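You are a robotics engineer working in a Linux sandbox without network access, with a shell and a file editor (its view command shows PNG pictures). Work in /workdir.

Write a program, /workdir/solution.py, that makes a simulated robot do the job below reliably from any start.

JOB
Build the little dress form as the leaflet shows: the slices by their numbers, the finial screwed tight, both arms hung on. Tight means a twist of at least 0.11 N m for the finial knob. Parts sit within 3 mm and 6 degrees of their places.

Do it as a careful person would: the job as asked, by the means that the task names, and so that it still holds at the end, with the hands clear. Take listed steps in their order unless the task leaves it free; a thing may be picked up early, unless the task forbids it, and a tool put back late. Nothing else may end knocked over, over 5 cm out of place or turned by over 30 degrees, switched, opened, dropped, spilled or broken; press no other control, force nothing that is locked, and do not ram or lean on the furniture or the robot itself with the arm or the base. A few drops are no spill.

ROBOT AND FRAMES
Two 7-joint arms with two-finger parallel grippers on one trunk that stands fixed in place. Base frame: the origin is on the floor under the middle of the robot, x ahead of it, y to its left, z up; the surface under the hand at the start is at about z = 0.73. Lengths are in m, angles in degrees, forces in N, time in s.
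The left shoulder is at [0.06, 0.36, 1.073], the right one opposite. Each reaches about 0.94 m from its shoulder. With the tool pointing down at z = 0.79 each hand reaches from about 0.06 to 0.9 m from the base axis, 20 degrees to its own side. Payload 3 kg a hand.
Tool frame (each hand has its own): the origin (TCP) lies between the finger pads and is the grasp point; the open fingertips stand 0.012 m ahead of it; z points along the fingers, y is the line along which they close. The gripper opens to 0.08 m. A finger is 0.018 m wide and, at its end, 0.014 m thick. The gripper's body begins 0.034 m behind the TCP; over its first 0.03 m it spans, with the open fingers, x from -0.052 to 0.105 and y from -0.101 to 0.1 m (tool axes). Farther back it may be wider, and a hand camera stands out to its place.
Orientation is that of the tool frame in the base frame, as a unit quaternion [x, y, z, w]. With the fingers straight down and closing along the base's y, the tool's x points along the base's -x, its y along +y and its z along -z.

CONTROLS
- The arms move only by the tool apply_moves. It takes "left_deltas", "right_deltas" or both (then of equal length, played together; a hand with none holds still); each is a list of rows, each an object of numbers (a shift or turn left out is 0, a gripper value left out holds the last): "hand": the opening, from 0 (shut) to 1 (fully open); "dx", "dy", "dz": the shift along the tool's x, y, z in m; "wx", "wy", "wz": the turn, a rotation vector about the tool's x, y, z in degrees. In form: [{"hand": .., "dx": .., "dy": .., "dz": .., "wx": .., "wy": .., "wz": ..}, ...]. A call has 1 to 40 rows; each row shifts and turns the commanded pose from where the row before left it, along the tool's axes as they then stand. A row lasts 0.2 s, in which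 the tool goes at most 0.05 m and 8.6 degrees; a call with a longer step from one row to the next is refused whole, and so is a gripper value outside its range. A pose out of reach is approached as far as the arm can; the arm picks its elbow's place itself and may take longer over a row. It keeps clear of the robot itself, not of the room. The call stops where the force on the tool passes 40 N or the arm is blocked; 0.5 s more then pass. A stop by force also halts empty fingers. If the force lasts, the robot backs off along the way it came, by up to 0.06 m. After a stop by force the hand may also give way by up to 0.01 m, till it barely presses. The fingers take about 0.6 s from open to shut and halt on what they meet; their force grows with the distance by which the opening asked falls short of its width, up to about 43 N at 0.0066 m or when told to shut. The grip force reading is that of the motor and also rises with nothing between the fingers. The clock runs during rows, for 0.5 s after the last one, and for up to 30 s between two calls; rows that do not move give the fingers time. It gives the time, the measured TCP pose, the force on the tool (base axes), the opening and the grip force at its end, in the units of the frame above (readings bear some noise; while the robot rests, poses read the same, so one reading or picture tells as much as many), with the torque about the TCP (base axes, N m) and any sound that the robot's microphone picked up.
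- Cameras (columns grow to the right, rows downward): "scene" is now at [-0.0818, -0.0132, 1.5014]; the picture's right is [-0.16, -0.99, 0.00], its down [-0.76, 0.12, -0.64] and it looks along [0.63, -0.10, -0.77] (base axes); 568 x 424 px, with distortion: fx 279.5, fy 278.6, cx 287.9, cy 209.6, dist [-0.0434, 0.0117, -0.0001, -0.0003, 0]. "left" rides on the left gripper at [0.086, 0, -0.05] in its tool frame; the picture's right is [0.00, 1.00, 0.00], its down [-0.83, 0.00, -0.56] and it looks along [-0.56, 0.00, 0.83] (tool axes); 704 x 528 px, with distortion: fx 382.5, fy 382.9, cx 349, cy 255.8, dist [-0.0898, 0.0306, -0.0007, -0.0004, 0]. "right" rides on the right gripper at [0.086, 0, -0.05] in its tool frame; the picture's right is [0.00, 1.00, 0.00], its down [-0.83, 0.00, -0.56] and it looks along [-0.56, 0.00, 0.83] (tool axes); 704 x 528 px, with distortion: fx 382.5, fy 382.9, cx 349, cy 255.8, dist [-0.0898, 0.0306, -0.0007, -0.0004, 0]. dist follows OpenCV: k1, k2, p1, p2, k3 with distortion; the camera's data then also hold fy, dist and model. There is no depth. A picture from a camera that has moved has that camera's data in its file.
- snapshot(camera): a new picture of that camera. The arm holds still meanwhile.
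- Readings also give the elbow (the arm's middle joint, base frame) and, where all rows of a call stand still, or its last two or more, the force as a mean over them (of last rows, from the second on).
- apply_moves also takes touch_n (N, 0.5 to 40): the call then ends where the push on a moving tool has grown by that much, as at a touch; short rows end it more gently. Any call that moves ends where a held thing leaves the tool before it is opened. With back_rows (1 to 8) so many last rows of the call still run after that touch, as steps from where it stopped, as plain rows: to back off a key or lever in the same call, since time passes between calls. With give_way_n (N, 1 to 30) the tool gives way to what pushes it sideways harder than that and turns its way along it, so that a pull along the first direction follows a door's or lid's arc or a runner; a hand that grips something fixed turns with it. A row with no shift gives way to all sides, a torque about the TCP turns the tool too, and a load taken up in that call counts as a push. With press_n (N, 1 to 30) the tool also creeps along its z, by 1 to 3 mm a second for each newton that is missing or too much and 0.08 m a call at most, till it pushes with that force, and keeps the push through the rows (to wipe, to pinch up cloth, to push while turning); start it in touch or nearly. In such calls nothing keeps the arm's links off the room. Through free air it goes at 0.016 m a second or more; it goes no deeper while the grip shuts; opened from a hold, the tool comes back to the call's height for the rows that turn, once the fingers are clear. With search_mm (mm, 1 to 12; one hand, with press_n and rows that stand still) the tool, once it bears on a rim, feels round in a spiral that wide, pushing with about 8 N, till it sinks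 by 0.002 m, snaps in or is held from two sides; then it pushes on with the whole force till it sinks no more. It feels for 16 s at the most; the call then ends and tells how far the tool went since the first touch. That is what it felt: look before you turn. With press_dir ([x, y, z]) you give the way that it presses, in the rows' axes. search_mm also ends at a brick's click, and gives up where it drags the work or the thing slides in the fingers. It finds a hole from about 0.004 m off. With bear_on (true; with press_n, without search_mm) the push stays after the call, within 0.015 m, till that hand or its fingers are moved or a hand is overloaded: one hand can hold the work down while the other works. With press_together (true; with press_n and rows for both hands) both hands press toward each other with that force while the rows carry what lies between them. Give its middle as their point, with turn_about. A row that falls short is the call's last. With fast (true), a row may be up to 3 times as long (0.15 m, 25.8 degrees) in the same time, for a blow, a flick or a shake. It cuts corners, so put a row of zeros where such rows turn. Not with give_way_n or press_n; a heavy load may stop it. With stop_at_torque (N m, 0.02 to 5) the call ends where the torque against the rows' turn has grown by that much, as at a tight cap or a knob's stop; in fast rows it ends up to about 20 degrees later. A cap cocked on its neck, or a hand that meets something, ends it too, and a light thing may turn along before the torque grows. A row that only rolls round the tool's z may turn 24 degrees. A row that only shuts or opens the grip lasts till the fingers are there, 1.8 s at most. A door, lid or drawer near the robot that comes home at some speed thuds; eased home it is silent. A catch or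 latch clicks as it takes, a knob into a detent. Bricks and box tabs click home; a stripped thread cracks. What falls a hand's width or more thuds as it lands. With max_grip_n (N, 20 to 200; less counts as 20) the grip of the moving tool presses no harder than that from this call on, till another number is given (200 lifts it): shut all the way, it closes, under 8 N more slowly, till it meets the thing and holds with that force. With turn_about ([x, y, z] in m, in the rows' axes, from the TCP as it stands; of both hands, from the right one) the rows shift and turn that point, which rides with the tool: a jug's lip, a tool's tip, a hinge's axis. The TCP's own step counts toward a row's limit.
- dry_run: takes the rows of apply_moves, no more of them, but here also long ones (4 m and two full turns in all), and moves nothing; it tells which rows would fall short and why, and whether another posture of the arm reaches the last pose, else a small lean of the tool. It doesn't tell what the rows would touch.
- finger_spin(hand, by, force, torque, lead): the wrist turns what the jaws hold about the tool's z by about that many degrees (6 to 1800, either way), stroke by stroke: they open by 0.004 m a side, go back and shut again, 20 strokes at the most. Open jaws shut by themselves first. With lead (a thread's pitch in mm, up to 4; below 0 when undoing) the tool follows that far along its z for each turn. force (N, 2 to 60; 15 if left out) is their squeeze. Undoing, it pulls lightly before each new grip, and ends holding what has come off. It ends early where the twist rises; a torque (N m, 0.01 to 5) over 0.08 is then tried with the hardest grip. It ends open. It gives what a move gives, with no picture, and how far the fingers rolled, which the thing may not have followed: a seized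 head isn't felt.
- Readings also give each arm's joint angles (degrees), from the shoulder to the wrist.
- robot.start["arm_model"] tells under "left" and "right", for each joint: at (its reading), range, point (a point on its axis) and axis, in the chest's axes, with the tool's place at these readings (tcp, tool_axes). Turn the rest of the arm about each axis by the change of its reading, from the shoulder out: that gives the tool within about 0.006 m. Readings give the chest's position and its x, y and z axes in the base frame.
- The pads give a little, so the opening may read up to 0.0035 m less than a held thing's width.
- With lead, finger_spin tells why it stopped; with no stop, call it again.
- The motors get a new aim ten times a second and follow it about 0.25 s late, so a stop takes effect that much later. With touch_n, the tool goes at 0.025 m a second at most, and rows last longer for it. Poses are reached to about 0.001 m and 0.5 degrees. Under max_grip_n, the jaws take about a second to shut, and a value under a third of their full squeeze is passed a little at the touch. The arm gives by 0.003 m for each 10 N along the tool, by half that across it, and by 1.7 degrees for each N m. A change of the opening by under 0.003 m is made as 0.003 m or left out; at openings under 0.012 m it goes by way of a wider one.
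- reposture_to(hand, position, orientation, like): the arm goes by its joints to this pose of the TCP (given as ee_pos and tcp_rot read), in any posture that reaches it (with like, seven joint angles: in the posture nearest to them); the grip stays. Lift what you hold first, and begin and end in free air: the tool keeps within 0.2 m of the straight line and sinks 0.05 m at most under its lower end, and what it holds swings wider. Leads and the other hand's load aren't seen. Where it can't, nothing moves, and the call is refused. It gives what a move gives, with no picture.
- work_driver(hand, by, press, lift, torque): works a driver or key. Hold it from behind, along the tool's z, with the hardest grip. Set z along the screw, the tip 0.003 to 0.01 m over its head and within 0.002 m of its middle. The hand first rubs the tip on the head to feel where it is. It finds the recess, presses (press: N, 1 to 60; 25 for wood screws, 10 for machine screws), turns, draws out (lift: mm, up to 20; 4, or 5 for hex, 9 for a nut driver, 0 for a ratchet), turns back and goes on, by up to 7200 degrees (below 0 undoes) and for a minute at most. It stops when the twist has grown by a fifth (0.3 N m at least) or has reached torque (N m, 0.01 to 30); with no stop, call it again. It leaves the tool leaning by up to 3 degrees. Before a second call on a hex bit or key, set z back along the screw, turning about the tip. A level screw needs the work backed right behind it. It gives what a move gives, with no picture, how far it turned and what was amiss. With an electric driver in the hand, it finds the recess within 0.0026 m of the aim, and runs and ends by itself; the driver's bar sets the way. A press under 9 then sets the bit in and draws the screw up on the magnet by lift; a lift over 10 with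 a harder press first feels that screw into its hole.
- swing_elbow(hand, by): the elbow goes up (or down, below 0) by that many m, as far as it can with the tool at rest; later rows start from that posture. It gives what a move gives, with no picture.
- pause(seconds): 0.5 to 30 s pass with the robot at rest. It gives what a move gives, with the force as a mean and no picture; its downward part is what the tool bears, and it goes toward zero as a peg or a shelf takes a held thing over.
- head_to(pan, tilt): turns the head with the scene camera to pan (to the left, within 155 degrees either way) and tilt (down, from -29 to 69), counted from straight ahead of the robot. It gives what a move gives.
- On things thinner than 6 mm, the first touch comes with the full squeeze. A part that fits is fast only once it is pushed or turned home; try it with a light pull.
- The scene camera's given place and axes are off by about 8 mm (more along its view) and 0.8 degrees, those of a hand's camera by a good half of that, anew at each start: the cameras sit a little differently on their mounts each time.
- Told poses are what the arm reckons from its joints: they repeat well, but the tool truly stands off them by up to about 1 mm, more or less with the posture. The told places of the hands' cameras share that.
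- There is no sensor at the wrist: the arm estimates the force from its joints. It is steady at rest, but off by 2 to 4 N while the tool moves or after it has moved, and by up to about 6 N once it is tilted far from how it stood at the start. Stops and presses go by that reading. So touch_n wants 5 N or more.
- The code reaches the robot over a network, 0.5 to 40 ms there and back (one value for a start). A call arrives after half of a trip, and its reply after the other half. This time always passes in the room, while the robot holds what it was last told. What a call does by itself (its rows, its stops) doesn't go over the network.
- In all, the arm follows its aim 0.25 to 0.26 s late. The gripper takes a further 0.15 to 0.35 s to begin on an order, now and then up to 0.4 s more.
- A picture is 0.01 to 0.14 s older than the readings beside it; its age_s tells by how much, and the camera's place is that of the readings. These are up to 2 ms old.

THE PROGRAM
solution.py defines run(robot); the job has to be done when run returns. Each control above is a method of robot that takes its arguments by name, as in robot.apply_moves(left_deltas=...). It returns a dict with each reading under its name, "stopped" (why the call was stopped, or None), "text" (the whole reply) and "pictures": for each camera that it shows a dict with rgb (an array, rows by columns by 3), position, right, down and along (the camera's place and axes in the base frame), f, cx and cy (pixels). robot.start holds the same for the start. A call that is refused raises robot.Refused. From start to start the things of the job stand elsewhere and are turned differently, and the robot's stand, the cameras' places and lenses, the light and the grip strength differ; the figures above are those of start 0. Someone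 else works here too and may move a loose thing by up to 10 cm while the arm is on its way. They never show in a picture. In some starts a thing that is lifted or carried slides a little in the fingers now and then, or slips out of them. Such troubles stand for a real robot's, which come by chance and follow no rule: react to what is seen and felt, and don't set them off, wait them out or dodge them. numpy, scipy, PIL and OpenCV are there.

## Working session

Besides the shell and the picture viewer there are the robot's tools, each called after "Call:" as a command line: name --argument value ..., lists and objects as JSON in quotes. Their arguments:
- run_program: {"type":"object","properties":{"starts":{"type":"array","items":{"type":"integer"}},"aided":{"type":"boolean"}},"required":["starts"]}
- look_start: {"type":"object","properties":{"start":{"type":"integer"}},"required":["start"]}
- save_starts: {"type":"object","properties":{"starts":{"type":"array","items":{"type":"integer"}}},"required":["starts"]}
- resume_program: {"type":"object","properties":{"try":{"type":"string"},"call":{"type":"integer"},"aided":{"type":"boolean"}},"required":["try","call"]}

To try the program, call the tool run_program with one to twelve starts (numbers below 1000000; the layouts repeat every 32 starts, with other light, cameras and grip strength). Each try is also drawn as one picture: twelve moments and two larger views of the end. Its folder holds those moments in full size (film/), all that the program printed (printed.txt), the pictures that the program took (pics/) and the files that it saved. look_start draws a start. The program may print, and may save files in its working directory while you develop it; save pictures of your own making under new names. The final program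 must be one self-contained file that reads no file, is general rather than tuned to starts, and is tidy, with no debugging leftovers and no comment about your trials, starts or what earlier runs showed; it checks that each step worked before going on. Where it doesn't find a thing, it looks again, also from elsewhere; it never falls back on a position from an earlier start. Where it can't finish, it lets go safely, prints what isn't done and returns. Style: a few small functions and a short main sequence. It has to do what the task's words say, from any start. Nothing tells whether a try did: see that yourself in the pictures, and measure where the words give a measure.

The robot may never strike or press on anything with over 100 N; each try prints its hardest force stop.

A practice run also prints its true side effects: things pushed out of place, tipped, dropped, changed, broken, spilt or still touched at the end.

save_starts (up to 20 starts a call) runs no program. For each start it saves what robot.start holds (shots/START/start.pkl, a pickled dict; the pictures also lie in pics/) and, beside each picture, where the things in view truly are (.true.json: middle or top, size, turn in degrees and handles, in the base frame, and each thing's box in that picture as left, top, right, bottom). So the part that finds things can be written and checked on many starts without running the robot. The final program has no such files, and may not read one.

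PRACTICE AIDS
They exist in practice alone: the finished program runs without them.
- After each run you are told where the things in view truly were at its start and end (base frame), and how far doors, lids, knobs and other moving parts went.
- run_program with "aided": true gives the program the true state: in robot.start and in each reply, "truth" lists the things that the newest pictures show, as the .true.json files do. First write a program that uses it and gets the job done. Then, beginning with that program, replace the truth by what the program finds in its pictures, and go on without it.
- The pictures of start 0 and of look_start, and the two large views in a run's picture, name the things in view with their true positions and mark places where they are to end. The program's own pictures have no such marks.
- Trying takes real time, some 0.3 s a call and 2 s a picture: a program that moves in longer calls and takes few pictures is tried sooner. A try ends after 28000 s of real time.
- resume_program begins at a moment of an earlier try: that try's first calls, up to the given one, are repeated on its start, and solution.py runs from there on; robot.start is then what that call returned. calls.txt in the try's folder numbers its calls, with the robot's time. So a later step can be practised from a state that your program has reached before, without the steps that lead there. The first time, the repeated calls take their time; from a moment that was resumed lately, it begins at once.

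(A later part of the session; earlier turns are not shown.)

```bash
cd /workdir; cat src/a_geom.py src/b_arm.py src/b_hand.py src/c_shape.py
```

```text
import contextlib
import copy
import functools
import itertools
from collections import Counter, namedtuple

import cv2
import numpy as np
from numpy.linalg import inv, norm
from scipy.linalg import polar
from scipy.ndimage import gaussian_filter1d, maximum_filter1d
from scipy.optimize import least_squares
from scipy.spatial import ConvexHull
from scipy.spatial.distance import cdist
from scipy.spatial.transform import Rotation

MM = 0.001
UP = np.array([0.0, 0.0, 1.0])


class Trouble(Exception):
    """A step did not work out."""


# ---------------------------------------------------------------- poses (4 x 4 matrices)

def shift(x=0.0, y=0.0, z=0.0):
    pose = np.eye(4)
    pose[:3, 3] = x, y, z
    return pose


def screw(six):
    """The pose of a shift and a rotation vector."""
    pose = shift(*six[:3])
    pose[:3, :3] = cv2.Rodrigues(np.array(six[3:6], float))[0]
    return pose


def unscrew(pose):
    return np.r_[pose[:3, 3], Rotation.from_matrix(pose[:3, :3]).as_rotvec()]


def turn(axis, degrees):
    return screw(np.radians(degrees) * np.eye(6)[3 + "xyz".index(axis)])


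def stretch(axis, factor):
    return np.eye(4) + (factor - 1) * np.outer(np.r_[axis, 0], np.r_[axis, 0])


def about(point, motion):
    """A motion, made about a point in place of the origin."""
    return shift(*point) @ motion @ shift(*-point)


def unstretched(pose, middle):
    """The rigid pose that is nearest to a stretched one around a point."""
    rigid = np.eye(4)
    rigid[:3, :3] = polar(pose[:3, :3])[0]
    return placed(rigid, apply(pose, middle)) @ shift(*-middle)


def placed(pose, position):
    """The same orientation at another position."""
    return shift(*(position - pose[:3, 3])) @ pose


def apply(pose, points):
    return np.asarray(points) @ pose[:3, :3].T + pose[:3, 3]


def unit(vectors):
    return vectors / np.maximum(norm(vectors, axis=-1, keepdims=True), 1e-12)


def angle(a, b):
    return np.degrees(np.arccos(np.clip(unit(a) @ unit(b), -1, 1)))


def apart(a, b):
    """How far the points within a decimetre of two poses lie from one another, at the most."""
    step = unscrew(inv(a) @ b)
    return norm(step[:3]) + 0.1 * norm(step[3:])


def heading(vector):
    return np.degrees(np.arctan2(vector[1], vector[0]))


def wrap(degrees, period=360):
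    return (degrees + period / 2) % period - period / 2


DOWN = turn("y", 180)


# ---------------------------------------------------------------- the arms' kinematics

JOINT_RANGE = np.array([[-164, -99, -164, 6, -164, -33, -209], [164, 99, 164, 174, 164, 179, 119]])
JOINT_MARGIN = np.array([10, 8, 10, 3, 10, 8, 9])
LEVERS = np.radians([0.6, 0.6, 0.4, 0.45, 0.2, 0.2, 0.1])
UPPER_ARM, FOREARM, WRIST = (0.0825, 0, 0.316), (-0.0825, 0, 0.384), (-0.088, 0, 0.207)


def span(a, b):
    """Roughly how far the hand moves from one posture to another."""
    return abs(np.subtract(a, b)) @ LEVERS


class Arm:
    """Joint angles (degrees, as they read) and poses of one arm."""

    def __init__(self, sign):
        self.sign = sign
        self.shoulder = np.array([0.06, 0.36 * sign, 1.073])
        self.mirror = np.array([-sign, 1, -sign, 1, -sign, 1, -sign])
        self.rest = self.postures([shift(0.38, 0.38 * sign, 1.25) @ DOWN])[0][0]

    def forward(self, joints):
        """The poses of the elbow, the wrist and the tool."""
        q = joints * self.mirror
        elbow = (shift(*self.shoulder) @ turn("z", q[0]) @ turn("y", q[1]) @ turn("z", q[2])
                 @ shift(*UPPER_ARM) @ turn("y", q[3]))
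        wrist = elbow @ shift(*FOREARM) @ turn("z", q[4]) @ turn("y", q[5])
        return elbow, wrist, wrist @ shift(*WRIST) @ turn("z", q[6])

    def solutions(self, pose, rolls):
        """All postures that reach the pose with these last joint angles; NaN where there is none."""
        def spun(axis, angles):
            return Rotation.from_rotvec(np.outer(np.nan_to_num(angles), np.eye(3)[axis]))

        q7 = np.tile(np.radians(rolls), 2)
        wrist = Rotation.from_matrix(pose[:3, :3]) * spun(2, -q7)
        line = wrist.inv().apply(pose[:3, 3] - self.shoulder) - WRIST
        upper, fore = norm(UPPER_ARM), norm(FOREARM)
        with np.errstate(all="ignore"):
            bend = np.arccos(((line ** 2).sum(1) - upper ** 2 - fore ** 2) / (2 * upper * fore))
            q4 = bend + np.arctan2(UPPER_ARM[0], UPPER_ARM[2]) - np.arctan2(FOREARM[0], FOREARM[2])
            reach = spun(1, -q4).apply(UPPER_ARM) + FOREARM
            q5 = np.arcsin(-line[:, 1] / reach[:, 0])
        q5[len(rolls):] = np.pi - q5[len(rolls):]
        q6 = np.arctan2(reach[:, 0] * np.cos(q5), reach[:, 2]) - np.arctan2(line[:, 0], line[:, 2])
        m = (wrist * spun(1, -q6) * spun(2, -q5) * spun(1, -q4)).as_matrix()
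        q = np.degrees(np.c_[np.arctan2(m[:, 1, 2], m[:, 0, 2]), np.arccos(np.clip(m[:, 2, 2], -1, 1)),
                             np.arctan2(m[:, 2, 1], -m[:, 2, 0]), q4, q5, q6, q7])
        q = np.array([q, q * [1, -1, 1, 1, 1, 1, 1] + [180, 0, 180, 0, 0, 0, 0]]) * self.mirror
        return wrap(q - JOINT_RANGE.mean(0)) + JOINT_RANGE.mean(0)

    def postures(self, poses):
        """The easiest postures for a short straight move through the poses, and their strain."""
        outward = (poses[0][:3, 3] - self.shoulder) @ poses[0][:3, :3]
        rolls = 180 - heading(outward) + np.arange(-180, 180, 3)
        q = np.array([self.solutions(pose, rolls) for pose in poses])
        swapped = abs(q[:, ::-1] - q[0]).sum(3) < abs(q - q[0]).sum(3)
        q = np.where(swapped[..., None], q[:, ::-1], q).reshape(len(poses), -1, 7)
        room = np.minimum(q - JOINT_RANGE[0], JOINT_RANGE[1] - q) - JOINT_MARGIN
        with np.errstate(invalid="ignore"):
            fine = (room > 0).all((0, 2)) & (q[..., 3] > 40).all(0) & (np.ptp(q, axis=0) < 50).all(1)
        strain = (abs(q[..., [2, 4]]).sum(2) / 100 + np.exp(-room.clip(0) / 8).sum(2)).max(0)
        best = np.argmin(np.where(fine, strain, np.inf))
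        return (q[:, best], strain[best]) if fine[best] else (None, np.inf)

    def raised(self, joints, sprinkled):
        """Postures like this one that have the tool higher up, so many of them chosen by lot."""
        found = [joints - np.eye(7)[1] * by for by in (15, 30, 50)]
        found += list(np.random.default_rng(0).normal(found[1], 15, (sprinkled, 7)))
        tool = self.forward(joints)[2]
        outward = unit((tool[:3, 3] - self.shoulder) * (1, 1, 0))
        for up, out in itertools.product((0.06, 0.12, 0.2, 0.3), (0, -0.4, 0.3)):
            q = self.solutions(shift(*up * (UP + out * outward)) @ tool, (joints * self.mirror)[6:]).reshape(-1, 7)
            found += list(q[(abs(q - joints) < 60).all(1)])
        return [q for q in found if (np.minimum(q - JOINT_RANGE[0], JOINT_RANGE[1] - q) > JOINT_MARGIN / 2).all()]


# ---------------------------------------------------------------- the hands

MOUNT = shift(0.086, 0, -0.05) @ turn("y", -34.2) @ turn("z", 90)


def told_pose(picture):
    pose = shift(*picture["position"])
    pose[:3, :3] = Rotation.from_matrix(np.c_[picture["right"], picture["down"], picture["along"]]).as_matrix()
    return pose


def glide(poses, step):
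    """The poses of straight moves from each pose to the next, one for each row."""
    rows = []
    for start, goal in zip(poses, poses[1:]):
        way, spin = goal[:3, 3] - start[:3, 3], unscrew(inv(start) @ goal)[3:]
        count = int(np.ceil(max(norm(way) / step, np.degrees(norm(spin)) / 6, 1e-3)))
        rows += [shift(*share * way) @ start @ screw(np.r_[0, 0, 0, share * spin])
                 for share in np.arange(1, count + 1) / count]
    return rows


def rows_through(poses):
    steps = [unscrew(inv(a) @ b) for a, b in zip(poses, poses[1:])]
    return [dict(zip(("dx", "dy", "dz", "wx", "wy", "wz"),
                     np.r_[step[:3], np.degrees(step[3:])].tolist())) for step in steps]


class Hand(Arm):
    """One arm with its gripper and camera; load is the part it holds, and hold that part's pose in the tool frame."""

    def __init__(self, robot, side):
        super().__init__(1 if side == "left" else -1)
        self.robot, self.side = robot, side
        self.mount, self.cast, self.board = MOUNT, None, None
        self.load, self.hold, self.grip = None, None, None
        self.read(robot.start)
        self.aim = self.pose

    def read(self, reply):
        self.reply, self.stopped = reply, reply["stopped"]
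        self.pose = shift(*reply[self.side + "_ee_pos"])
        self.pose[:3, :3] = Rotation.from_quat(reply[self.side + "_tcp_rot"]).as_matrix()
        self.joints = np.array(reply[self.side + "_joint angles"])
        self.gap = reply[self.side + "_finger_gap"]

    def play(self, rows, **options):
        self.read(self.robot.apply_moves(**{self.side + "_deltas": rows}, **options))

    def move(self, *goals, step=0.02, rest=1, **options):
        """Goes straight through the poses and stands still for some rows; True if nothing stopped it."""
        poses = [self.aim] + glide([self.aim, *goals], step)
        self.play(rows_through(poses + poses[-1:] * rest), **options)
        self.aim = self.pose if self.stopped or "press_n" in options else poses[-1]
        return not self.stopped

    def assume(self, joints):
        """Goes to a posture by the joints, in shorter stages where a long one is refused."""
        goal = self.forward(joints)[2]
        try:
            self.read(self.robot.reposture_to(hand=self.side, position=goal[:3, 3].tolist(), like=joints.tolist(),
                                              orientation=Rotation.from_matrix(goal[:3, :3]).as_quat().tolist()))
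        except self.robot.Refused:
            if span(self.joints, joints) < 0.04:
                raise
            self.assume((self.joints + joints) / 2)
            self.assume(joints)
        arrived = not self.stopped and apart(self.pose, goal) < 0.01
        self.aim = goal if arrived else self.pose
        if not arrived:
            raise Trouble("the %s arm did not get to its posture" % self.side)

    def fingers(self, gap, **options):
        self.play([{"hand": float(np.clip(gap / 0.08, 0, 1))}], **options)

    def spin(self, **options):
        """Turns what is between the fingers; True if the twist stopped it."""
        self.read(self.robot.finger_spin(hand=self.side, **options))
        self.aim = self.pose
        return "twist" in (self.stopped or "")

    def finger_shapes(self):
        return [(FINGER, self.pose @ turn("z", yaw) @ shift(y=self.gap / 2)) for yaw in (0, 180)]

    def look(self):
        self.read(self.robot.pause(seconds=0.5))
        picture = self.robot.snapshot(camera=self.side)["pictures"][self.side]
        self.pose = placed(told_pose(picture) @ inv(MOUNT), self.pose[:3, 3])
        return View(picture, self.pose @ self.mount, self.cast, self.finger_shapes())


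# ---------------------------------------------------------------- the look of things (in mm)

def oval(a, front, back, z, count=32):
    """The outline of a slice; its front is toward -y."""
    around = np.arange(count) * 2 * np.pi / count
    x, y = (np.sign(v) * abs(v) ** 0.8 for v in (np.cos(around), np.sin(around)))
    return np.c_[a * x, np.where(y < 0, front, back) * y, np.full(count, z)]


def lathe(*profile, x=0.0, y=0.0, count=20):
    """The points of a round body, from its (radius, height) pairs."""
    around = np.arange(count) * 2 * np.pi / count
    return np.array([(x + r * np.cos(a), y + r * np.sin(a), z) for r, z in profile for a in around])


def block(xs, ys, zs):
    return np.array(list(itertools.product(xs, ys, zs)), float)


def square(half, zs, x=0.0):
    return block((x - half, x + half), (-half, half), zs)


class Shape:
    """Convex pieces, each a material and its corners, with points along their edges and skin."""

    def __init__(self, pieces, spacing=1.5):
        self.planes, edges, skin = [], [], []
        for material, corners in pieces:
            hull = ConvexHull(corners * MM)
            self.planes.append(np.unique(hull.equations.round(7), axis=0))
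            edges += self.edge_points(hull, spacing * MM)
            skin += [(*row, material) for row in self.skin_points(hull, 1.6 * spacing * MM)]
        self.edges = np.array(edges)
        skin = list(itertools.compress(skin, self.depth(np.array([row[0] for row in skin])) < 2e-5))
        self.points, self.normals, self.materials = (np.array(column) for column in zip(*skin))
        self.corners = np.concatenate([corners for _, corners in pieces]) * MM
        self.boxes = np.array([(corners.min(0), corners.max(0)) for _, corners in pieces]) * MM
        self.box = np.array([self.corners.min(0), self.corners.max(0)])
        self.middle, self.radius = self.box.mean(0), norm(np.ptp(self.box, axis=0)) / 2
        self.cell = min(self.radius / 8, 0.015)
        self.sparse = self.points[np.unique((self.points / self.cell).round(), axis=0, return_index=True)[1]]

    @staticmethod
    def edge_points(hull, spacing):
        """Rows of a point, the way its edge runs and the normals of the faces beside it."""
        rows = []
        for face, corner in np.ndindex(hull.neighbors.shape):
            normals = hull.equations[[face, hull.neighbors[face, corner]], :3]
            if face < hull.neighbors[face, corner] and normals[0] @ normals[1] < 0.99999:
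                a, b = hull.points[np.delete(hull.simplices[face], corner)]
                count = max(1, round(norm(b - a) / spacing))
                rows += [(a + (b - a) * (i + 0.5) / count, unit(b - a), *normals) for i in range(count)]
        return rows

    @staticmethod
    def skin_points(hull, spacing):
        """Evenly spread points on the faces, each with its normal."""
        a, b, c = hull.points[hull.simplices].transpose(1, 0, 2)
        areas = np.cumsum(norm(np.cross(b - a, c - a), axis=1)) / 2
        face = np.searchsorted(areas, np.arange(0, areas[-1], spacing ** 2))
        shares = np.outer(np.arange(len(face)), (0.7549, 0.5698)) % 1
        u, v = np.where(shares.sum(1, keepdims=True) > 1, 1 - shares, shares).T[..., None]
        return zip(a[face] + u * (b - a)[face] + v * (c - a)[face], hull.equations[face, :3])

    def depth(self, points):
        """How deep the points lie inside."""
        return -np.min([(points @ p[:, :3].T + p[:, 3]).max(1) for p in self.planes], axis=0)

    def hides(self, eye, points, slack=0.4 * MM):
        """Which of the points the shape hides from the eye."""
        hidden, length = np.zeros(len(points), bool), norm(points - eye, axis=1)
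        for planes in self.planes:
            rate = (points - eye) @ planes[:, :3].T + 1e-12
            cross = -(planes[:, :3] @ eye + planes[:, 3] + 5e-5) / rate
            enter = np.where(rate < 0, cross, 0).max(1)
            hidden |= (enter < np.where(rate > 0, cross, 9).min(1)) & (enter < 1 - slack / length)
        return hidden


OUTLINES = np.array([(43, 26, 29), (44, 27, 30), (40, 25, 27), (32, 22, 21), (33, 23, 21),
                     (37, 29, 23), (40, 33, 25), (46, 25, 24), (50, 19, 20)], float)
SLICES = {"hem": "purple", "hip": "blue", "belly": "teal", "waist": "red",
          "midriff": "lime", "rib": "orange", "bust": "pink", "shoulder": "yellow"}


def pegs(z):
    return [("wood", lathe((r, z), (r, z + 6.7), (r - 1.2, z + 7.9), x=x)) for x, r in ((14, 5.65), (-14, 3.85))]


def slice_shape(number, colour):
    def section(z, extra=0.0):
        return oval(*(OUTLINES[number - 1] * (20 - z) + OUTLINES[number] * z) / 20 + extra, z)

    pieces = [("linen", np.r_[section(0), section(20)]),
              (colour, np.r_[section(7.1, 0.2), section(12.7, 0.2)])]
    pieces += [("black", lathe((r, -0.1), (r, 1), x=x)) for x, r in ((14, 5.9), (-14, 4.1))]
    if number < len(SLICES):
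        return Shape(pieces + pegs(20) + [(colour, lathe((7.4, 19), (7.4, 20.1), y=-12.5))])
    return Shape(pieces + [("black", square(4.3, (19, 20.1), x)) for x in (-37, 37)]
                 + [("wood", square(6, (20, 30))), (colour, lathe((7.4, 19), (7.4, 20.1), x=-19))])


SHAPES = {name: slice_shape(i + 1, colour) for i, (name, colour) in enumerate(SLICES.items())}
SHAPES["stand"] = Shape([("walnut", np.r_[oval(*OUTLINES[0], 68), oval(*OUTLINES[0], 75)]),
                         ("black", lathe((65, 0), (65, 8), (14, 20), count=40)),
                         ("black", lathe((9, 20), (9, 68)))] + pegs(75))
SHAPES["neck"] = Shape([("linen", lathe((15.5, 0), (12.45, 26), count=32)),
                        ("brass", lathe((2.95, 26), (2.95, 38.5), (2.1, 39.8), count=12)), ("black", square(6.25, (-0.1, 1)))])
SHAPES["disc"] = Shape([("walnut", lathe((14.35, 0), (14.35, 4.6), count=32))])
SHAPES["finial"] = Shape([("brass", lathe((7.8, 0), (7.5, 3), (5, 6))),
                          ("brass", lathe((5, 6), (10.5, 11.1), (11, 20), (5.9, 26.4), (0.3, 29))),
                          ("brass", lathe((3.2, -0.1), (3.2, 1), count=12))])
ARMS = ("first arm", "second arm")
SHAPES[ARMS[0]] = SHAPES[ARMS[1]] = Shape([
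    ("linen", np.concatenate([lathe((1.5, 0), (3.7, 2), (4.4, 5.5), (3.7, 9), (1.5, 11), x=x, y=y, count=8)
                              for x in (-3.9, 27) for y in (-5.4, 5.4)])),
    ("linen", lathe((8, 7), (11, 3), (8.5, -82), (7.5, -85), (5.5, -86.4), x=25.5)),
    ("wood", square(4, (-16, 1)))])
SHAPES["board"] = Shape([("green", block((-165, 165), (-440, 440), (-9, 0)))], 8)
SHAPES["rack"] = Shape([("wood", np.r_[oval(50, 12, 12, 0), oval(50, 12, 12, 95)])], 3)
SHAPES["leaflet"] = Shape([("paper", np.r_[block((-96, -93), (-210, 210), (4,)), block((43, 46), (-210, 210), (265,))]),
                           ("paper", block((-96, 96), (-210, 210), (0, 3)))], 6)
FINGER = Shape([("black", block((-10, 10), (-0.5, 15.5), (-7, 13))),
                ("paper", np.r_[block((-10, 10), (7, 16), (-5,)), block((-12, 12), (11, 29), (-24, -40))])], 6)
```

```bash
cd /workdir; cat src/d_view.py src/e_calib.py src/f_search.py
```

```text
# ---------------------------------------------------------------- pictures

# For each material: the two ends of its range of tints (log red and log blue over green, counted from
# the board's green), the tolerance around them, and its least and greatest brightness.
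TINTS = {"linen": ((0.43, 0.03), (0.46, 0.0), 0.04, 35, 255), "wood": ((0.53, -0.11), (0.62, -0.26), 0.05, 35, 255),
         "walnut": ((0.57, 0.03), (0.72, -0.06), 0.05, 0, 150), "black": ((0.38, 0.15), (0.48, 0.0), 0.08, 0, 120),
         "paper": ((0.38, 0.13), (0.42, 0.06), 0.04, 70, 255), "brass": ((0.55, -0.55), (0.6, -1.4), (0.17, 0.08), 0, 255),
         "purple": ((0.56, 0.4), (0.8, 0.85), 0.08, 0, 255), "blue": ((0.27, 0.42), (-0.05, 0.75), 0.09, 0, 255),
         "teal": ((0.08, 0.14), (-0.55, 0.19), 0.045, 0, 255), "red": ((0.9, 0.04), (1.6, 0.08), 0.08, 0, 255),
         "lime": ((0.1, -0.15), (-0.2, -0.3), 0.055, 0, 255), "orange": ((0.76, -0.22), (1.0, -0.6), 0.07, 0, 255),
         "pink": ((0.7, 0.26), (0.92, 0.36), 0.06, 0, 255), "yellow": ((0.54, -0.48), (0.6, -1.1), 0.08, 0, 255)}


def tint(colour):
    return np.log(colour[..., ::2] + 4) - np.log(colour[..., 1:2] + 4)


class View:
    """A picture, the pose and colour cast of its camera, and the shapes (with poses) that screen it."""

    def __init__(self, picture, pose, cast=None, screens=()):
        self.rgb = picture["rgb"].astype(np.float32)
        self.lens = np.array([[picture["f"], 0, picture["cx"]], [0, picture["fy"], picture["cy"]], [0, 0, 1]])
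        self.distortion = np.array(picture["dist"], float)
        self.pose, self.cast, self.screens, self.maps = pose, cast, list(screens), {}

    def project(self, points):
        """The pixels of points in the base frame."""
        local = apply(inv(self.pose), points)
        x, y = np.moveaxis(local[..., :2] / np.maximum(local[..., 2:], 1e-3), -1, 0).clip(-2, 2)
        k1, k2, p1, p2, k3 = self.distortion
        rr = x * x + y * y
        scale = 1 + rr * (k1 + rr * (k2 + rr * k3)) + 2 * p1 * y + 2 * p2 * x
        return np.stack([x * scale + p2 * rr, y * scale + p1 * rr], -1) * self.lens.diagonal()[:2] + self.lens[:2, 2]

    def onto(self, pixels, z):
        """Where the rays through the pixels meet the level plane at height z."""
        flat = cv2.undistortPointsIter(np.array(pixels, float).reshape(-1, 1, 2), self.lens, self.distortion,
                                       None, None, (3, 20, 1e-6)).reshape(-1, 2)
        rays = np.c_[flat, np.ones(len(flat))] @ self.pose[:3, :3].T
        return self.pose[:3, 3] + rays * ((z - self.pose[2, 3]) / np.minimum(rays[:, 2:], -1e-3))

    def sample(self, pixels, image=None):
        image = self.rgb if image is None else image
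        flat = pixels.reshape(-1, 2).astype(np.float32)
        padded = np.resize(flat, (len(flat) // 512 + 1, 512, 2)) if len(flat) else np.zeros((1, 1, 2), np.float32)
        values = cv2.remap(image, padded, None, cv2.INTER_LINEAR, borderMode=cv2.BORDER_REPLICATE)
        return values.reshape(-1, *image.shape[2:])[:len(flat)].reshape(pixels.shape[:-1] + image.shape[2:])

    def frames(self, points, border=3):
        pixels = self.project(points)
        return ((pixels > border) & (pixels < np.array(self.rgb.shape[1::-1]) - border)).all(-1)

    def shows(self, points, screens=()):
        """Which points lie in the picture and behind no screen."""
        seen = self.frames(points)
        for shape, pose in self.screens + list(screens):
            eye, local = inv(pose)[:3] @ self.pose[:, 3], apply(inv(pose), points[seen])
            near = norm(np.cross(unit(local - eye), shape.middle - eye), axis=1) < shape.radius
            seen[np.flatnonzero(seen)[near]] = ~shape.hides(eye, local[near])
        return seen

    def outline(self, shape, pose, screens=()):
        """Points on the shape's creases and contours that show, and the way they run."""
        points, ways, normals = shape.edges[:, 0], shape.edges[:, 1], shape.edges[:, 2:]
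        facing = np.einsum("nij,nj->ni", normals, inv(pose)[:3] @ self.pose[:, 3] - points) > 0
        crease = (normals[:, 0] * normals[:, 1]).sum(1) < 0.6
        keep = np.flatnonzero((facing[:, 0] != facing[:, 1]) | (facing.all(1) & crease))
        keep = keep[self.shows(apply(pose, points[keep]), [(shape, pose), *screens])]
        return points[keep], ways[keep]

    def likeness(self, material):
        """For each pixel, how much it looks like that material (0 to 1)."""
        if material not in self.maps:
            first, last, tolerance, dark, bright = TINTS[material]
            smooth, way = cv2.GaussianBlur(self.rgb, (0, 0), 0.7), np.float32(np.subtract(last, first) / tolerance)
            off = (tint(smooth) - np.float32(self.cast + first)) / np.float32(tolerance)
            off -= (off @ way / (way @ way)).clip(0, 1)[..., None] * way
            lit = (smooth[..., 1] >= dark) & (smooth[..., 1] <= bright)
            self.maps[material] = np.exp(-(off[..., 0] ** 2 + off[..., 1] ** 2) / 2) * lit
        return self.maps[material]

    def contrast(self, pixels, normals, offsets):
        """How sharply the picture changes across an edge, at these offsets from each of its pixels."""
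        along = np.linspace(-1.5, 1.5, 3)[:, None, None, None] * normals[:, None, ::-1] * (1, -1)
        colour = self.sample(pixels[:, None] + offsets[:, None] * normals[:, None] + along).mean(0)
        change = gaussian_filter1d(colour, 1.4, axis=1, order=1, mode="nearest") * 2
        shade = (change * unit(colour + 5)).sum(2)
        hue = np.maximum((change ** 2).sum(2) - shade ** 2, 0)
        return np.sqrt(shade ** 2 + 16 * hue) / (norm(colour.mean(1), axis=1, keepdims=True) + 30)


def fit(shape, pose, views, spread, reach=8, screens=(), squeeze=np.zeros(3)):
    """Moves a shape till its edges lie on those in the pictures; gives its pose and the share that do.

    spread: how far it may be off, along (mm) and about (degrees) the base axes; reach: in pixels;
    squeeze: the line along which the shape may be narrower or wider.
    """
    spread, drift = np.r_[np.multiply(spread[:3], MM), np.radians(spread[3:]), 0.03], np.zeros(7)
    for width in (reach, max(reach / 2, 3), 3):
        offsets, middle = np.arange(-width - 2, width + 2.1, 0.5), apply(pose, shape.middle)
        found = [edge_evidence(view, shape, pose, offsets, screens) for view in views]
        if sum(len(points) for points, _, _ in found) < 12:
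            return pose, 0.0
        points, across, evidence = (np.concatenate(column) for column in zip(*found))
        slopes = np.c_[across, np.cross(points - middle, across), (across @ squeeze) * ((points - middle) @ squeeze)]
        step = np.zeros(7)
        for blur in np.geomspace(width / 2.5, 0.8, 12):
            weights = evidence * np.exp(-0.5 * ((offsets - (slopes @ step)[:, None]) / blur) ** 2)
            total = weights.sum(1) + 1e-9
            trust = total / (total + 0.4) / (6 * max(blur, 1) ** 2)
            step = np.linalg.solve((slopes.T * trust) @ slopes + np.diag(spread ** -2),
                                   slopes.T @ (trust * (weights @ offsets) / total) - drift / spread ** 2)
        pose, drift = about(middle, screw(step) @ stretch(squeeze, 1 + step[6])) @ pose, drift + step
    return pose, np.mean(np.max(evidence * (abs(offsets - (slopes @ step)[:, None]) < 0.6), axis=1))


def edge_evidence(view, shape, pose, offsets, screens):
    """The shape's edge points, how a shift moves each across its edge in the picture, and where edges are seen."""
    points, ways = view.outline(shape, pose, screens)
    points, ways = apply(pose, points), ways @ pose[:3, :3].T
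    pixels = view.project(points)
    motion = (view.project(points[:, None] + 1e-5 * np.eye(3)) - pixels[:, None]) / 1e-5
    normals = unit(np.einsum("ni,nij->nj", ways, motion))[:, ::-1] * (1, -1)
    contrast = view.contrast(pixels, normals, offsets)
    crest = maximum_filter1d(contrast, 7, axis=1) + 1e-6
    return points, np.einsum("nij,nj->ni", motion, normals), (contrast / crest) ** 4 * crest ** 2 / (crest ** 2 + 0.05 ** 2)


# ---------------------------------------------------------------- the board, whose grid sets the cameras right

BOARD_Z, TABLE_Z, TABLE_FRONT = 0.739, 0.730, -0.2


def greenish(colour):
    return (colour[..., 1] > 1.05 * colour[..., 0]) & (colour[..., 1] > 0.95 * colour[..., 2])


def find_board(views):
    """The board is the large green rectangle on the table."""
    step = 4 * MM
    x, y = np.meshgrid(np.arange(0, 1.2, step), np.arange(-0.9, 0.9, step))
    plane, votes = np.dstack([x, y, np.full_like(x, BOARD_Z)]), np.zeros(x.shape)
    for view in views:
        seen = view.frames(plane) & (norm(plane - view.pose[:3, 3], axis=2) < 2 * (view.pose[2, 3] - BOARD_Z))
        votes[seen] += np.where(greenish(view.sample(view.project(plane[seen]))), 1, -0.6)
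    best, patch = (0.3, None), np.dstack([*np.meshgrid(np.arange(-65, 66), np.arange(-120, 121)), np.zeros((241, 131))])
    for yaw in np.arange(-10, 10.1, 1.0):
        inside = (abs(apply(turn("z", -yaw), patch * step))[..., :2] < SHAPES["board"].box[1, :2]).all(2)
        match = cv2.filter2D(np.sign(votes), -1, inside / inside.sum(), borderType=cv2.BORDER_CONSTANT)
        if match.max() > best[0]:
            best = match.max(), shift(*plane.reshape(-1, 3)[match.argmax()]) @ turn("z", yaw)
    return best[1]


def colour_cast(views, board):
    """The tint of the board's green in these views."""
    points = apply(board, SHAPES["board"].points)
    colours = np.concatenate([view.sample(view.project(points[view.shows(points)])) for view in views])
    return np.median(tint(colours[greenish(colours)]), axis=0)


def grid_lines(view, board, reach):
    """Pieces of the board's main grid lines: a point of each, its normal and the ray that it is seen on."""
    xs, ys = np.arange(-150, 151, 50) * MM, np.arange(-425, 426, 50) * MM
    middles, normals = np.array([((x, y + 0.025, 0), (1, 0, 0)) for x in xs for y in ys[:-1]]
                                + [((x + 0.025, y, 0), (0, 1, 0)) for x in xs[:-1] for y in ys]).transpose(1, 0, 2)
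    near = view.frames(apply(board, middles), 25) & (norm(apply(board, middles) - view.pose[:3, 3], axis=1) < 0.45)
    middles, normals = middles[near], normals[near]
    offsets, along = np.arange(-reach, reach, 0.25 * MM), np.linspace(-0.018, 0.018, 19)
    colour = view.sample(view.project(apply(board, middles[:, None, None] + offsets[:, None, None] * normals[:, None, None]
                                            + along[:, None] * np.cross(normals, UP)[:, None, None])))
    bright = np.log(colour.sum(3) + 3).mean(2)
    ridge = gaussian_filter1d(bright, 2, mode="nearest") - gaussian_filter1d(bright, 8, mode="nearest")
    crest = ridge[:, 1:-1].argmax(1) + 1
    before, top, after = (ridge[np.arange(len(ridge)), crest + i] for i in (-1, 0, 1))
    offset = offsets[crest] + 0.25 * MM * np.clip((after - before) / np.maximum(4 * top - 2 * (before + after), 1e-9), -1, 1)
    good = (greenish(colour).mean((1, 2)) > 0.9) & (top > 0.03)
    return middles[good], normals[good], apply(inv(view.pose) @ board, middles + offset[:, None] * normals)[good]


def grid_errors(camera, board, lines):
    middles, normals, rays = lines
    camera = inv(board) @ camera
    rays = rays @ camera[:3, :3].T
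    return ((camera[:3, 3] - rays * camera[2, 3] / rays[:, 2:] - middles) * normals).sum(1) / MM


def calibrate(views):
    """Corrects the poses of one camera's views; gives the error of its mount and the board's pose."""
    told, board, guess = [view.pose for view in views], find_board(views), np.zeros(10)
    if board is None:
        raise Trouble("the work board is not seen")

    def poses(x):
        return [pose @ screw(x) for pose in told], board @ screw(np.r_[x[6:9], 0, 0, x[9]])

    def errors(x):
        cameras, where = poses(x)
        return np.concatenate([grid_errors(camera, where, found) for camera, found in zip(cameras, lines)]
                              + [x * (50, 50, 50, 30, 30, 30, 10, 10, 500, 10)])

    for reach in (14 * MM, 8 * MM, 4 * MM, 3 * MM):
        lines = [grid_lines(view, poses(guess)[1], reach) for view in views]
        guess = least_squares(errors, guess, loss="cauchy", f_scale=reach * 150).x
        for view, pose in zip(views, poses(guess)[0]):
            view.pose = pose
    if np.sum(abs(errors(guess)) < 0.5) < 80:
        raise Trouble("the board's grid is not seen well")
    return screw(guess), poses(guess)[1]


# ---------------------------------------------------------------- finding parts

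# For each kind of part: the materials that give it away, the main one first, and the ways it can lie, the usual one first.
UPRIGHT, ON_SIDE = np.eye(4), [turn("x", 90), turn("x", -90)]
KINDS = {name: (("linen", colour), [UPRIGHT, turn("x", 180), *ON_SIDE]) for name, colour in SLICES.items()}
KINDS.update(stand=(("walnut",), [UPRIGHT]), disc=(("walnut",), [UPRIGHT]),
             neck=(("linen", "brass"), [UPRIGHT, turn("y", 97)]), finial=(("brass",), [turn("y", 78), UPRIGHT]))
KINDS.update({arm: (("linen",), [*ON_SIDE, turn("y", -73)]) for arm in ARMS})
SEEN, CERTAIN = 0.3, 0.5
ROUND = ("neck", "disc", "finial")


def settled(shape, pose, board):
    """The pose lowered onto the board or the table; over the board's edge the shape leans."""
    pose = inv(board) @ pose
    pose = shift(z=-apply(pose, shape.corners)[:, 2].min()) @ pose
    points, middle, (bottom, half) = apply(pose, shape.corners), apply(pose, shape.middle), SHAPES["board"].box
    axis = np.argmax(abs(middle[:2]) - half[:2])
    outward = np.eye(3)[axis] * np.sign(middle[axis])
    overhang = points[points[:, 2] < MM] @ outward - half[axis]
    if overhang.min() > 0:
        return board @ shift(z=bottom[2]) @ pose
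    if abs(middle[axis]) > half[axis]:
        lean = np.arcsin(-bottom[2] / max(overhang.max(), 25 * MM)) * np.cross(UP, outward)
        pose = screw(np.r_[outward * half[axis], lean]) @ shift(*-outward * half[axis]) @ pose
    return board @ pose


def colour_match(kind, pose, views, shifts=np.zeros((1, 3)), screens=()):
    """How well the pictures show a part's materials on it and not around it, for each shift of it (0 to 1)."""
    shape, found, around = SHAPES[kind], {}, [np.zeros((len(shifts), 1))]
    points, normals = apply(pose, shape.points), shape.normals @ pose[:3, :3].T
    for view in views:
        def likeness(chosen, material):
            chosen = chosen[::len(chosen) // 30 + 1]
            chosen = chosen[view.shows(chosen, screens)]
            return view.sample(view.project(chosen + shifts[:, None]), view.likeness(material))

        facing = (normals * unit(view.pose[:3, 3] - points)).sum(1)
        for material in np.unique(shape.materials[facing > 0.35]):
            found.setdefault(material, []).append(likeness(points[(facing > 0.35) & (shape.materials == material)], material))
        halo = (points + 3 * MM * normals)[abs(facing) < 0.2]
        beyond = apply(inv(pose), 3 * halo - 2 * view.pose[:3, 3])
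        around.append(likeness(halo[~shape.hides(inv(pose)[:3] @ view.pose[:, 3], beyond)], KINDS[kind][0][0]))
    found = [values for values in map(np.hstack, found.values()) if values.shape[1] > 2] or [np.zeros((len(shifts), 1))]
    match = np.average([np.log(values.mean(1) + 0.03) for values in found], 0, [values.shape[1] for values in found])
    return np.exp(match) * (1 - 0.6 * np.hstack(around).mean(1))


def colour_spots(kind, rest, views, area, board, others):
    """The places in an area (a grid of points) above which the most of a part's materials show."""
    shape, votes = SHAPES[kind], []
    points = apply(shift(z=-apply(rest, shape.corners)[:, 2].min()) @ rest, shape.points)
    for material in KINDS[kind][0]:
        own = points[(shape.materials == material) & (shape.normals @ rest[2, :3] > -0.3)]
        plane, total, count = area + own[:, 2].mean() * UP, 0, 0.3
        for view in views:
            weight = view.frames(plane) * (0.3 / norm(plane - view.pose[:3, 3], axis=2)).clip(0, 1) ** 3
            total, count = total + weight * view.sample(view.project(plane), view.likeness(material)), count + weight
        size = 0.7 * points[:, :2].std(0).mean() * (1 + len(votes)) / norm(area[0, 1] - area[0, 0])
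        votes.append(cv2.GaussianBlur(total / count * (apply(inv(board), area)[..., 0] > TABLE_FRONT), (0, 0), size))
    strength = np.prod(np.add(votes, 0.002), axis=0)
    peaks = (strength == cv2.dilate(strength, np.ones((9, 9)))) & (votes[0] > 0.05)
    for other, pose in others:
        peaks[peaks] = other.depth(apply(inv(pose), area[peaks] + 0.01 * UP)) < -4 * MM
    strength = strength[peaks]
    return area[peaks][np.argsort(-strength)[:min(6, np.sum(strength > 0.05 * strength.max(initial=0)))]]


def judge(kind, pose, views, spread, reach=8, screens=(), trust=0.0, **options):
    """Fits a part to the pictures; gives how well they bear it out (0 to 1), and its pose.

    trust: the least that its colours count for, where the part is expected but may lie in deep shade.
    """
    pose, edges = fit(SHAPES[kind], pose, views, spread, reach, screens, **options)
    return edges * max(trust, colour_match(kind, pose, views, screens=[(SHAPES[kind], pose), *screens])[0]), pose


def nearest(views, point, count=3):
    seeing = [view for view in views if view.frames(point, 20) and view.shows(point[None])[0]]
    return sorted(seeing, key=lambda view: norm(view.pose[:3, 3] - point))[:count]


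def sweep(kind, rest, spot, views, board, yaws, step):
    """For each yaw of a part that lies near a spot: the best match of its colours, and the pose."""
    shape, shifts, guesses = SHAPES[kind], block(range(-4, 5), range(-4, 5), (0,)) * step, []
    for yaw in (0,) if kind in ROUND and abs(rest[2, 2]) > 0.9 else yaws:
        pose = shift(*spot) @ turn("z", yaw) @ rest @ shift(*-shape.middle)
        match = colour_match(kind, settled(shape, pose, board), views, shifts)
        guesses.append((match.max(), settled(shape, shift(*shifts[match.argmax()]) @ pose, board)))
    return guesses


def best_of(guesses):
    return max(guesses, key=lambda guess: guess[0], default=(0.0, None))


def either_way(kind, pose):
    """The pose, and for an oval part also that with its front at the back."""
    return [pose @ about(SHAPES[kind].middle, turn("z", yaw)) for yaw in (0, 180)[:1 + (kind not in ROUND + ARMS)]]


def climb(kind, pose, views, screens):
    """Tips and shifts a part, in ever smaller steps, till its colours match best."""
    shape, shifts = SHAPES[kind], block(*[(0, -1, 1)] * 3)
    for degrees, axis in itertools.product((20, 14, 10, 7, 5), "xyz"):
        steps = shifts * np.radians(degrees) * shape.radius / 4
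        poses = [pose @ about(shape.middle, turn(axis, sign * degrees)) for sign in (0, -1, 1)]
        match = np.array([colour_match(kind, tipped, views, steps, screens) for tipped in poses])
        best, step = np.unravel_index(match.argmax(), match.shape)
        pose = shift(*steps[step]) @ poses[best]
    return pose


def refit(kind, pose, views, screens=(), **options):
    """Fits a part that may have shifted and tipped a good deal; gives its rating and pose."""
    def tried(guess):
        return judge(kind, guess, views, (4, 4, 4, 10, 10, 10), 14, screens, **options)

    found = judge(kind, pose, views, (2, 2, 2, 4, 4, 4), 14, screens, **options)
    if found[0] < CERTAIN:
        found = best_of([found, tried(climb(kind, pose, views, screens))])
    lots = np.random.default_rng(0).normal(0, (0.004,) * 3 + (0.2,) * 3, (20, 6))
    for lot in np.r_[lots, lots / 3]:
        if found[0] < CERTAIN:
            found = best_of([found, tried((found[1] if found[0] > 0.2 else pose) @ about(SHAPES[kind].middle, screw(lot)))])
    return found


def guesses_at(kind, rest, views, area, board, others):
    """For a part that lies in one way: at each likely spot, the poses that match the pictures' colours best."""
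    shape, least = SHAPES[kind], 0.1
    for spot in colour_spots(kind, rest, views, area, board, others):
        close, yaws = nearest(views, spot + 0.02 * UP, 2), range(0, 360, 15 if kind in ARMS else 45)
        match, pose = best_of(sweep(kind, rest, spot, close, board, yaws, 2 * MM + shape.radius / 14))
        if match > least:
            turned = sweep(kind, rest, apply(pose, shape.middle), close, board, range(0, 360, 12), 1.5 * MM)
            matches = np.array([match for match, _ in turned])
            crests = (matches == maximum_filter1d(matches, 5, mode="wrap")) & (matches >= 0.7 * matches.max())
            least = max(least, 0.4 * matches.max())
            yield [turned[index][1] for index in np.argsort(-matches) if crests[index]][:3]


def search(kind, views, area, board, others=()):
    """Looks for a part within an area (a grid of points) among other things; gives its rating and pose."""
    def close(pose):
        return nearest(views, apply(pose, SHAPES[kind].middle))

    def tried(pose):
        return judge(kind, pose, close(pose), (5, 5, 3, 4, 4, 10), 8, others)

    found, rough = [], []
    for poses in (poses for rest in KINDS[kind][1] for poses in guesses_at(kind, rest, views, area, board, others)):
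        found += map(tried, poses)
        rough.append(poses[0])
        if best_of(found)[0] > CERTAIN + 0.15 * (kind not in SLICES):
            break
    for pose in rough:
        if best_of(found)[0] < CERTAIN:
            found.append(tried(climb(kind, pose, close(pose), others)))
    rating, pose = best_of(found)
    rating, pose = best_of(map(tried, either_way(kind, pose) if rating else ()))
    return refit(kind, pose, close(pose), others) if 0.1 < rating < CERTAIN else (rating, pose)


def find_leaflet(view, board):
    """The leaflet stands behind the board, where it hides the table's wood; gives its rating and pose."""
    face = block((0,), np.arange(-0.245, 0.25, 0.014), np.arange(-0.021, 0.12, 0.014))
    outside = np.where((abs(face[:, 1]) > 0.21) | (face[:, 2] < 0), 1, -1)
    shifts, guesses = block(np.arange(-0.12, 0.15, 0.01), np.arange(-0.3, 0.3, 0.01), (0,)), []
    for yaw in range(-24, 25, 3):
        pose = board @ shift(0.33, 0, TABLE_Z - BOARD_Z) @ turn("z", yaw)
        points = apply(pose @ shift(-0.096, 0, 0.004) @ turn("y", 28), face) + shifts[:, None]
        match = np.sqrt(view.sample(view.project(points), view.likeness("wood"))) @ outside
        guesses.append((match.max(), shift(*shifts[match.argmax()]) @ pose))
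    fits = [fit(SHAPES["leaflet"], pose, [view], (20, 20, 2, 0.5, 0.5, 4), 10)
            for _, pose in sorted(guesses, key=lambda guess: -guess[0])[:4]]
    return best_of(found[::-1] for found in fits)


def grid_around(pose, depth, width):
    x, y = np.meshgrid(np.arange(-depth, depth, 4 * MM), np.arange(-width, width, 4 * MM))
    return apply(pose, np.dstack([x, y, np.zeros_like(x)]))
```

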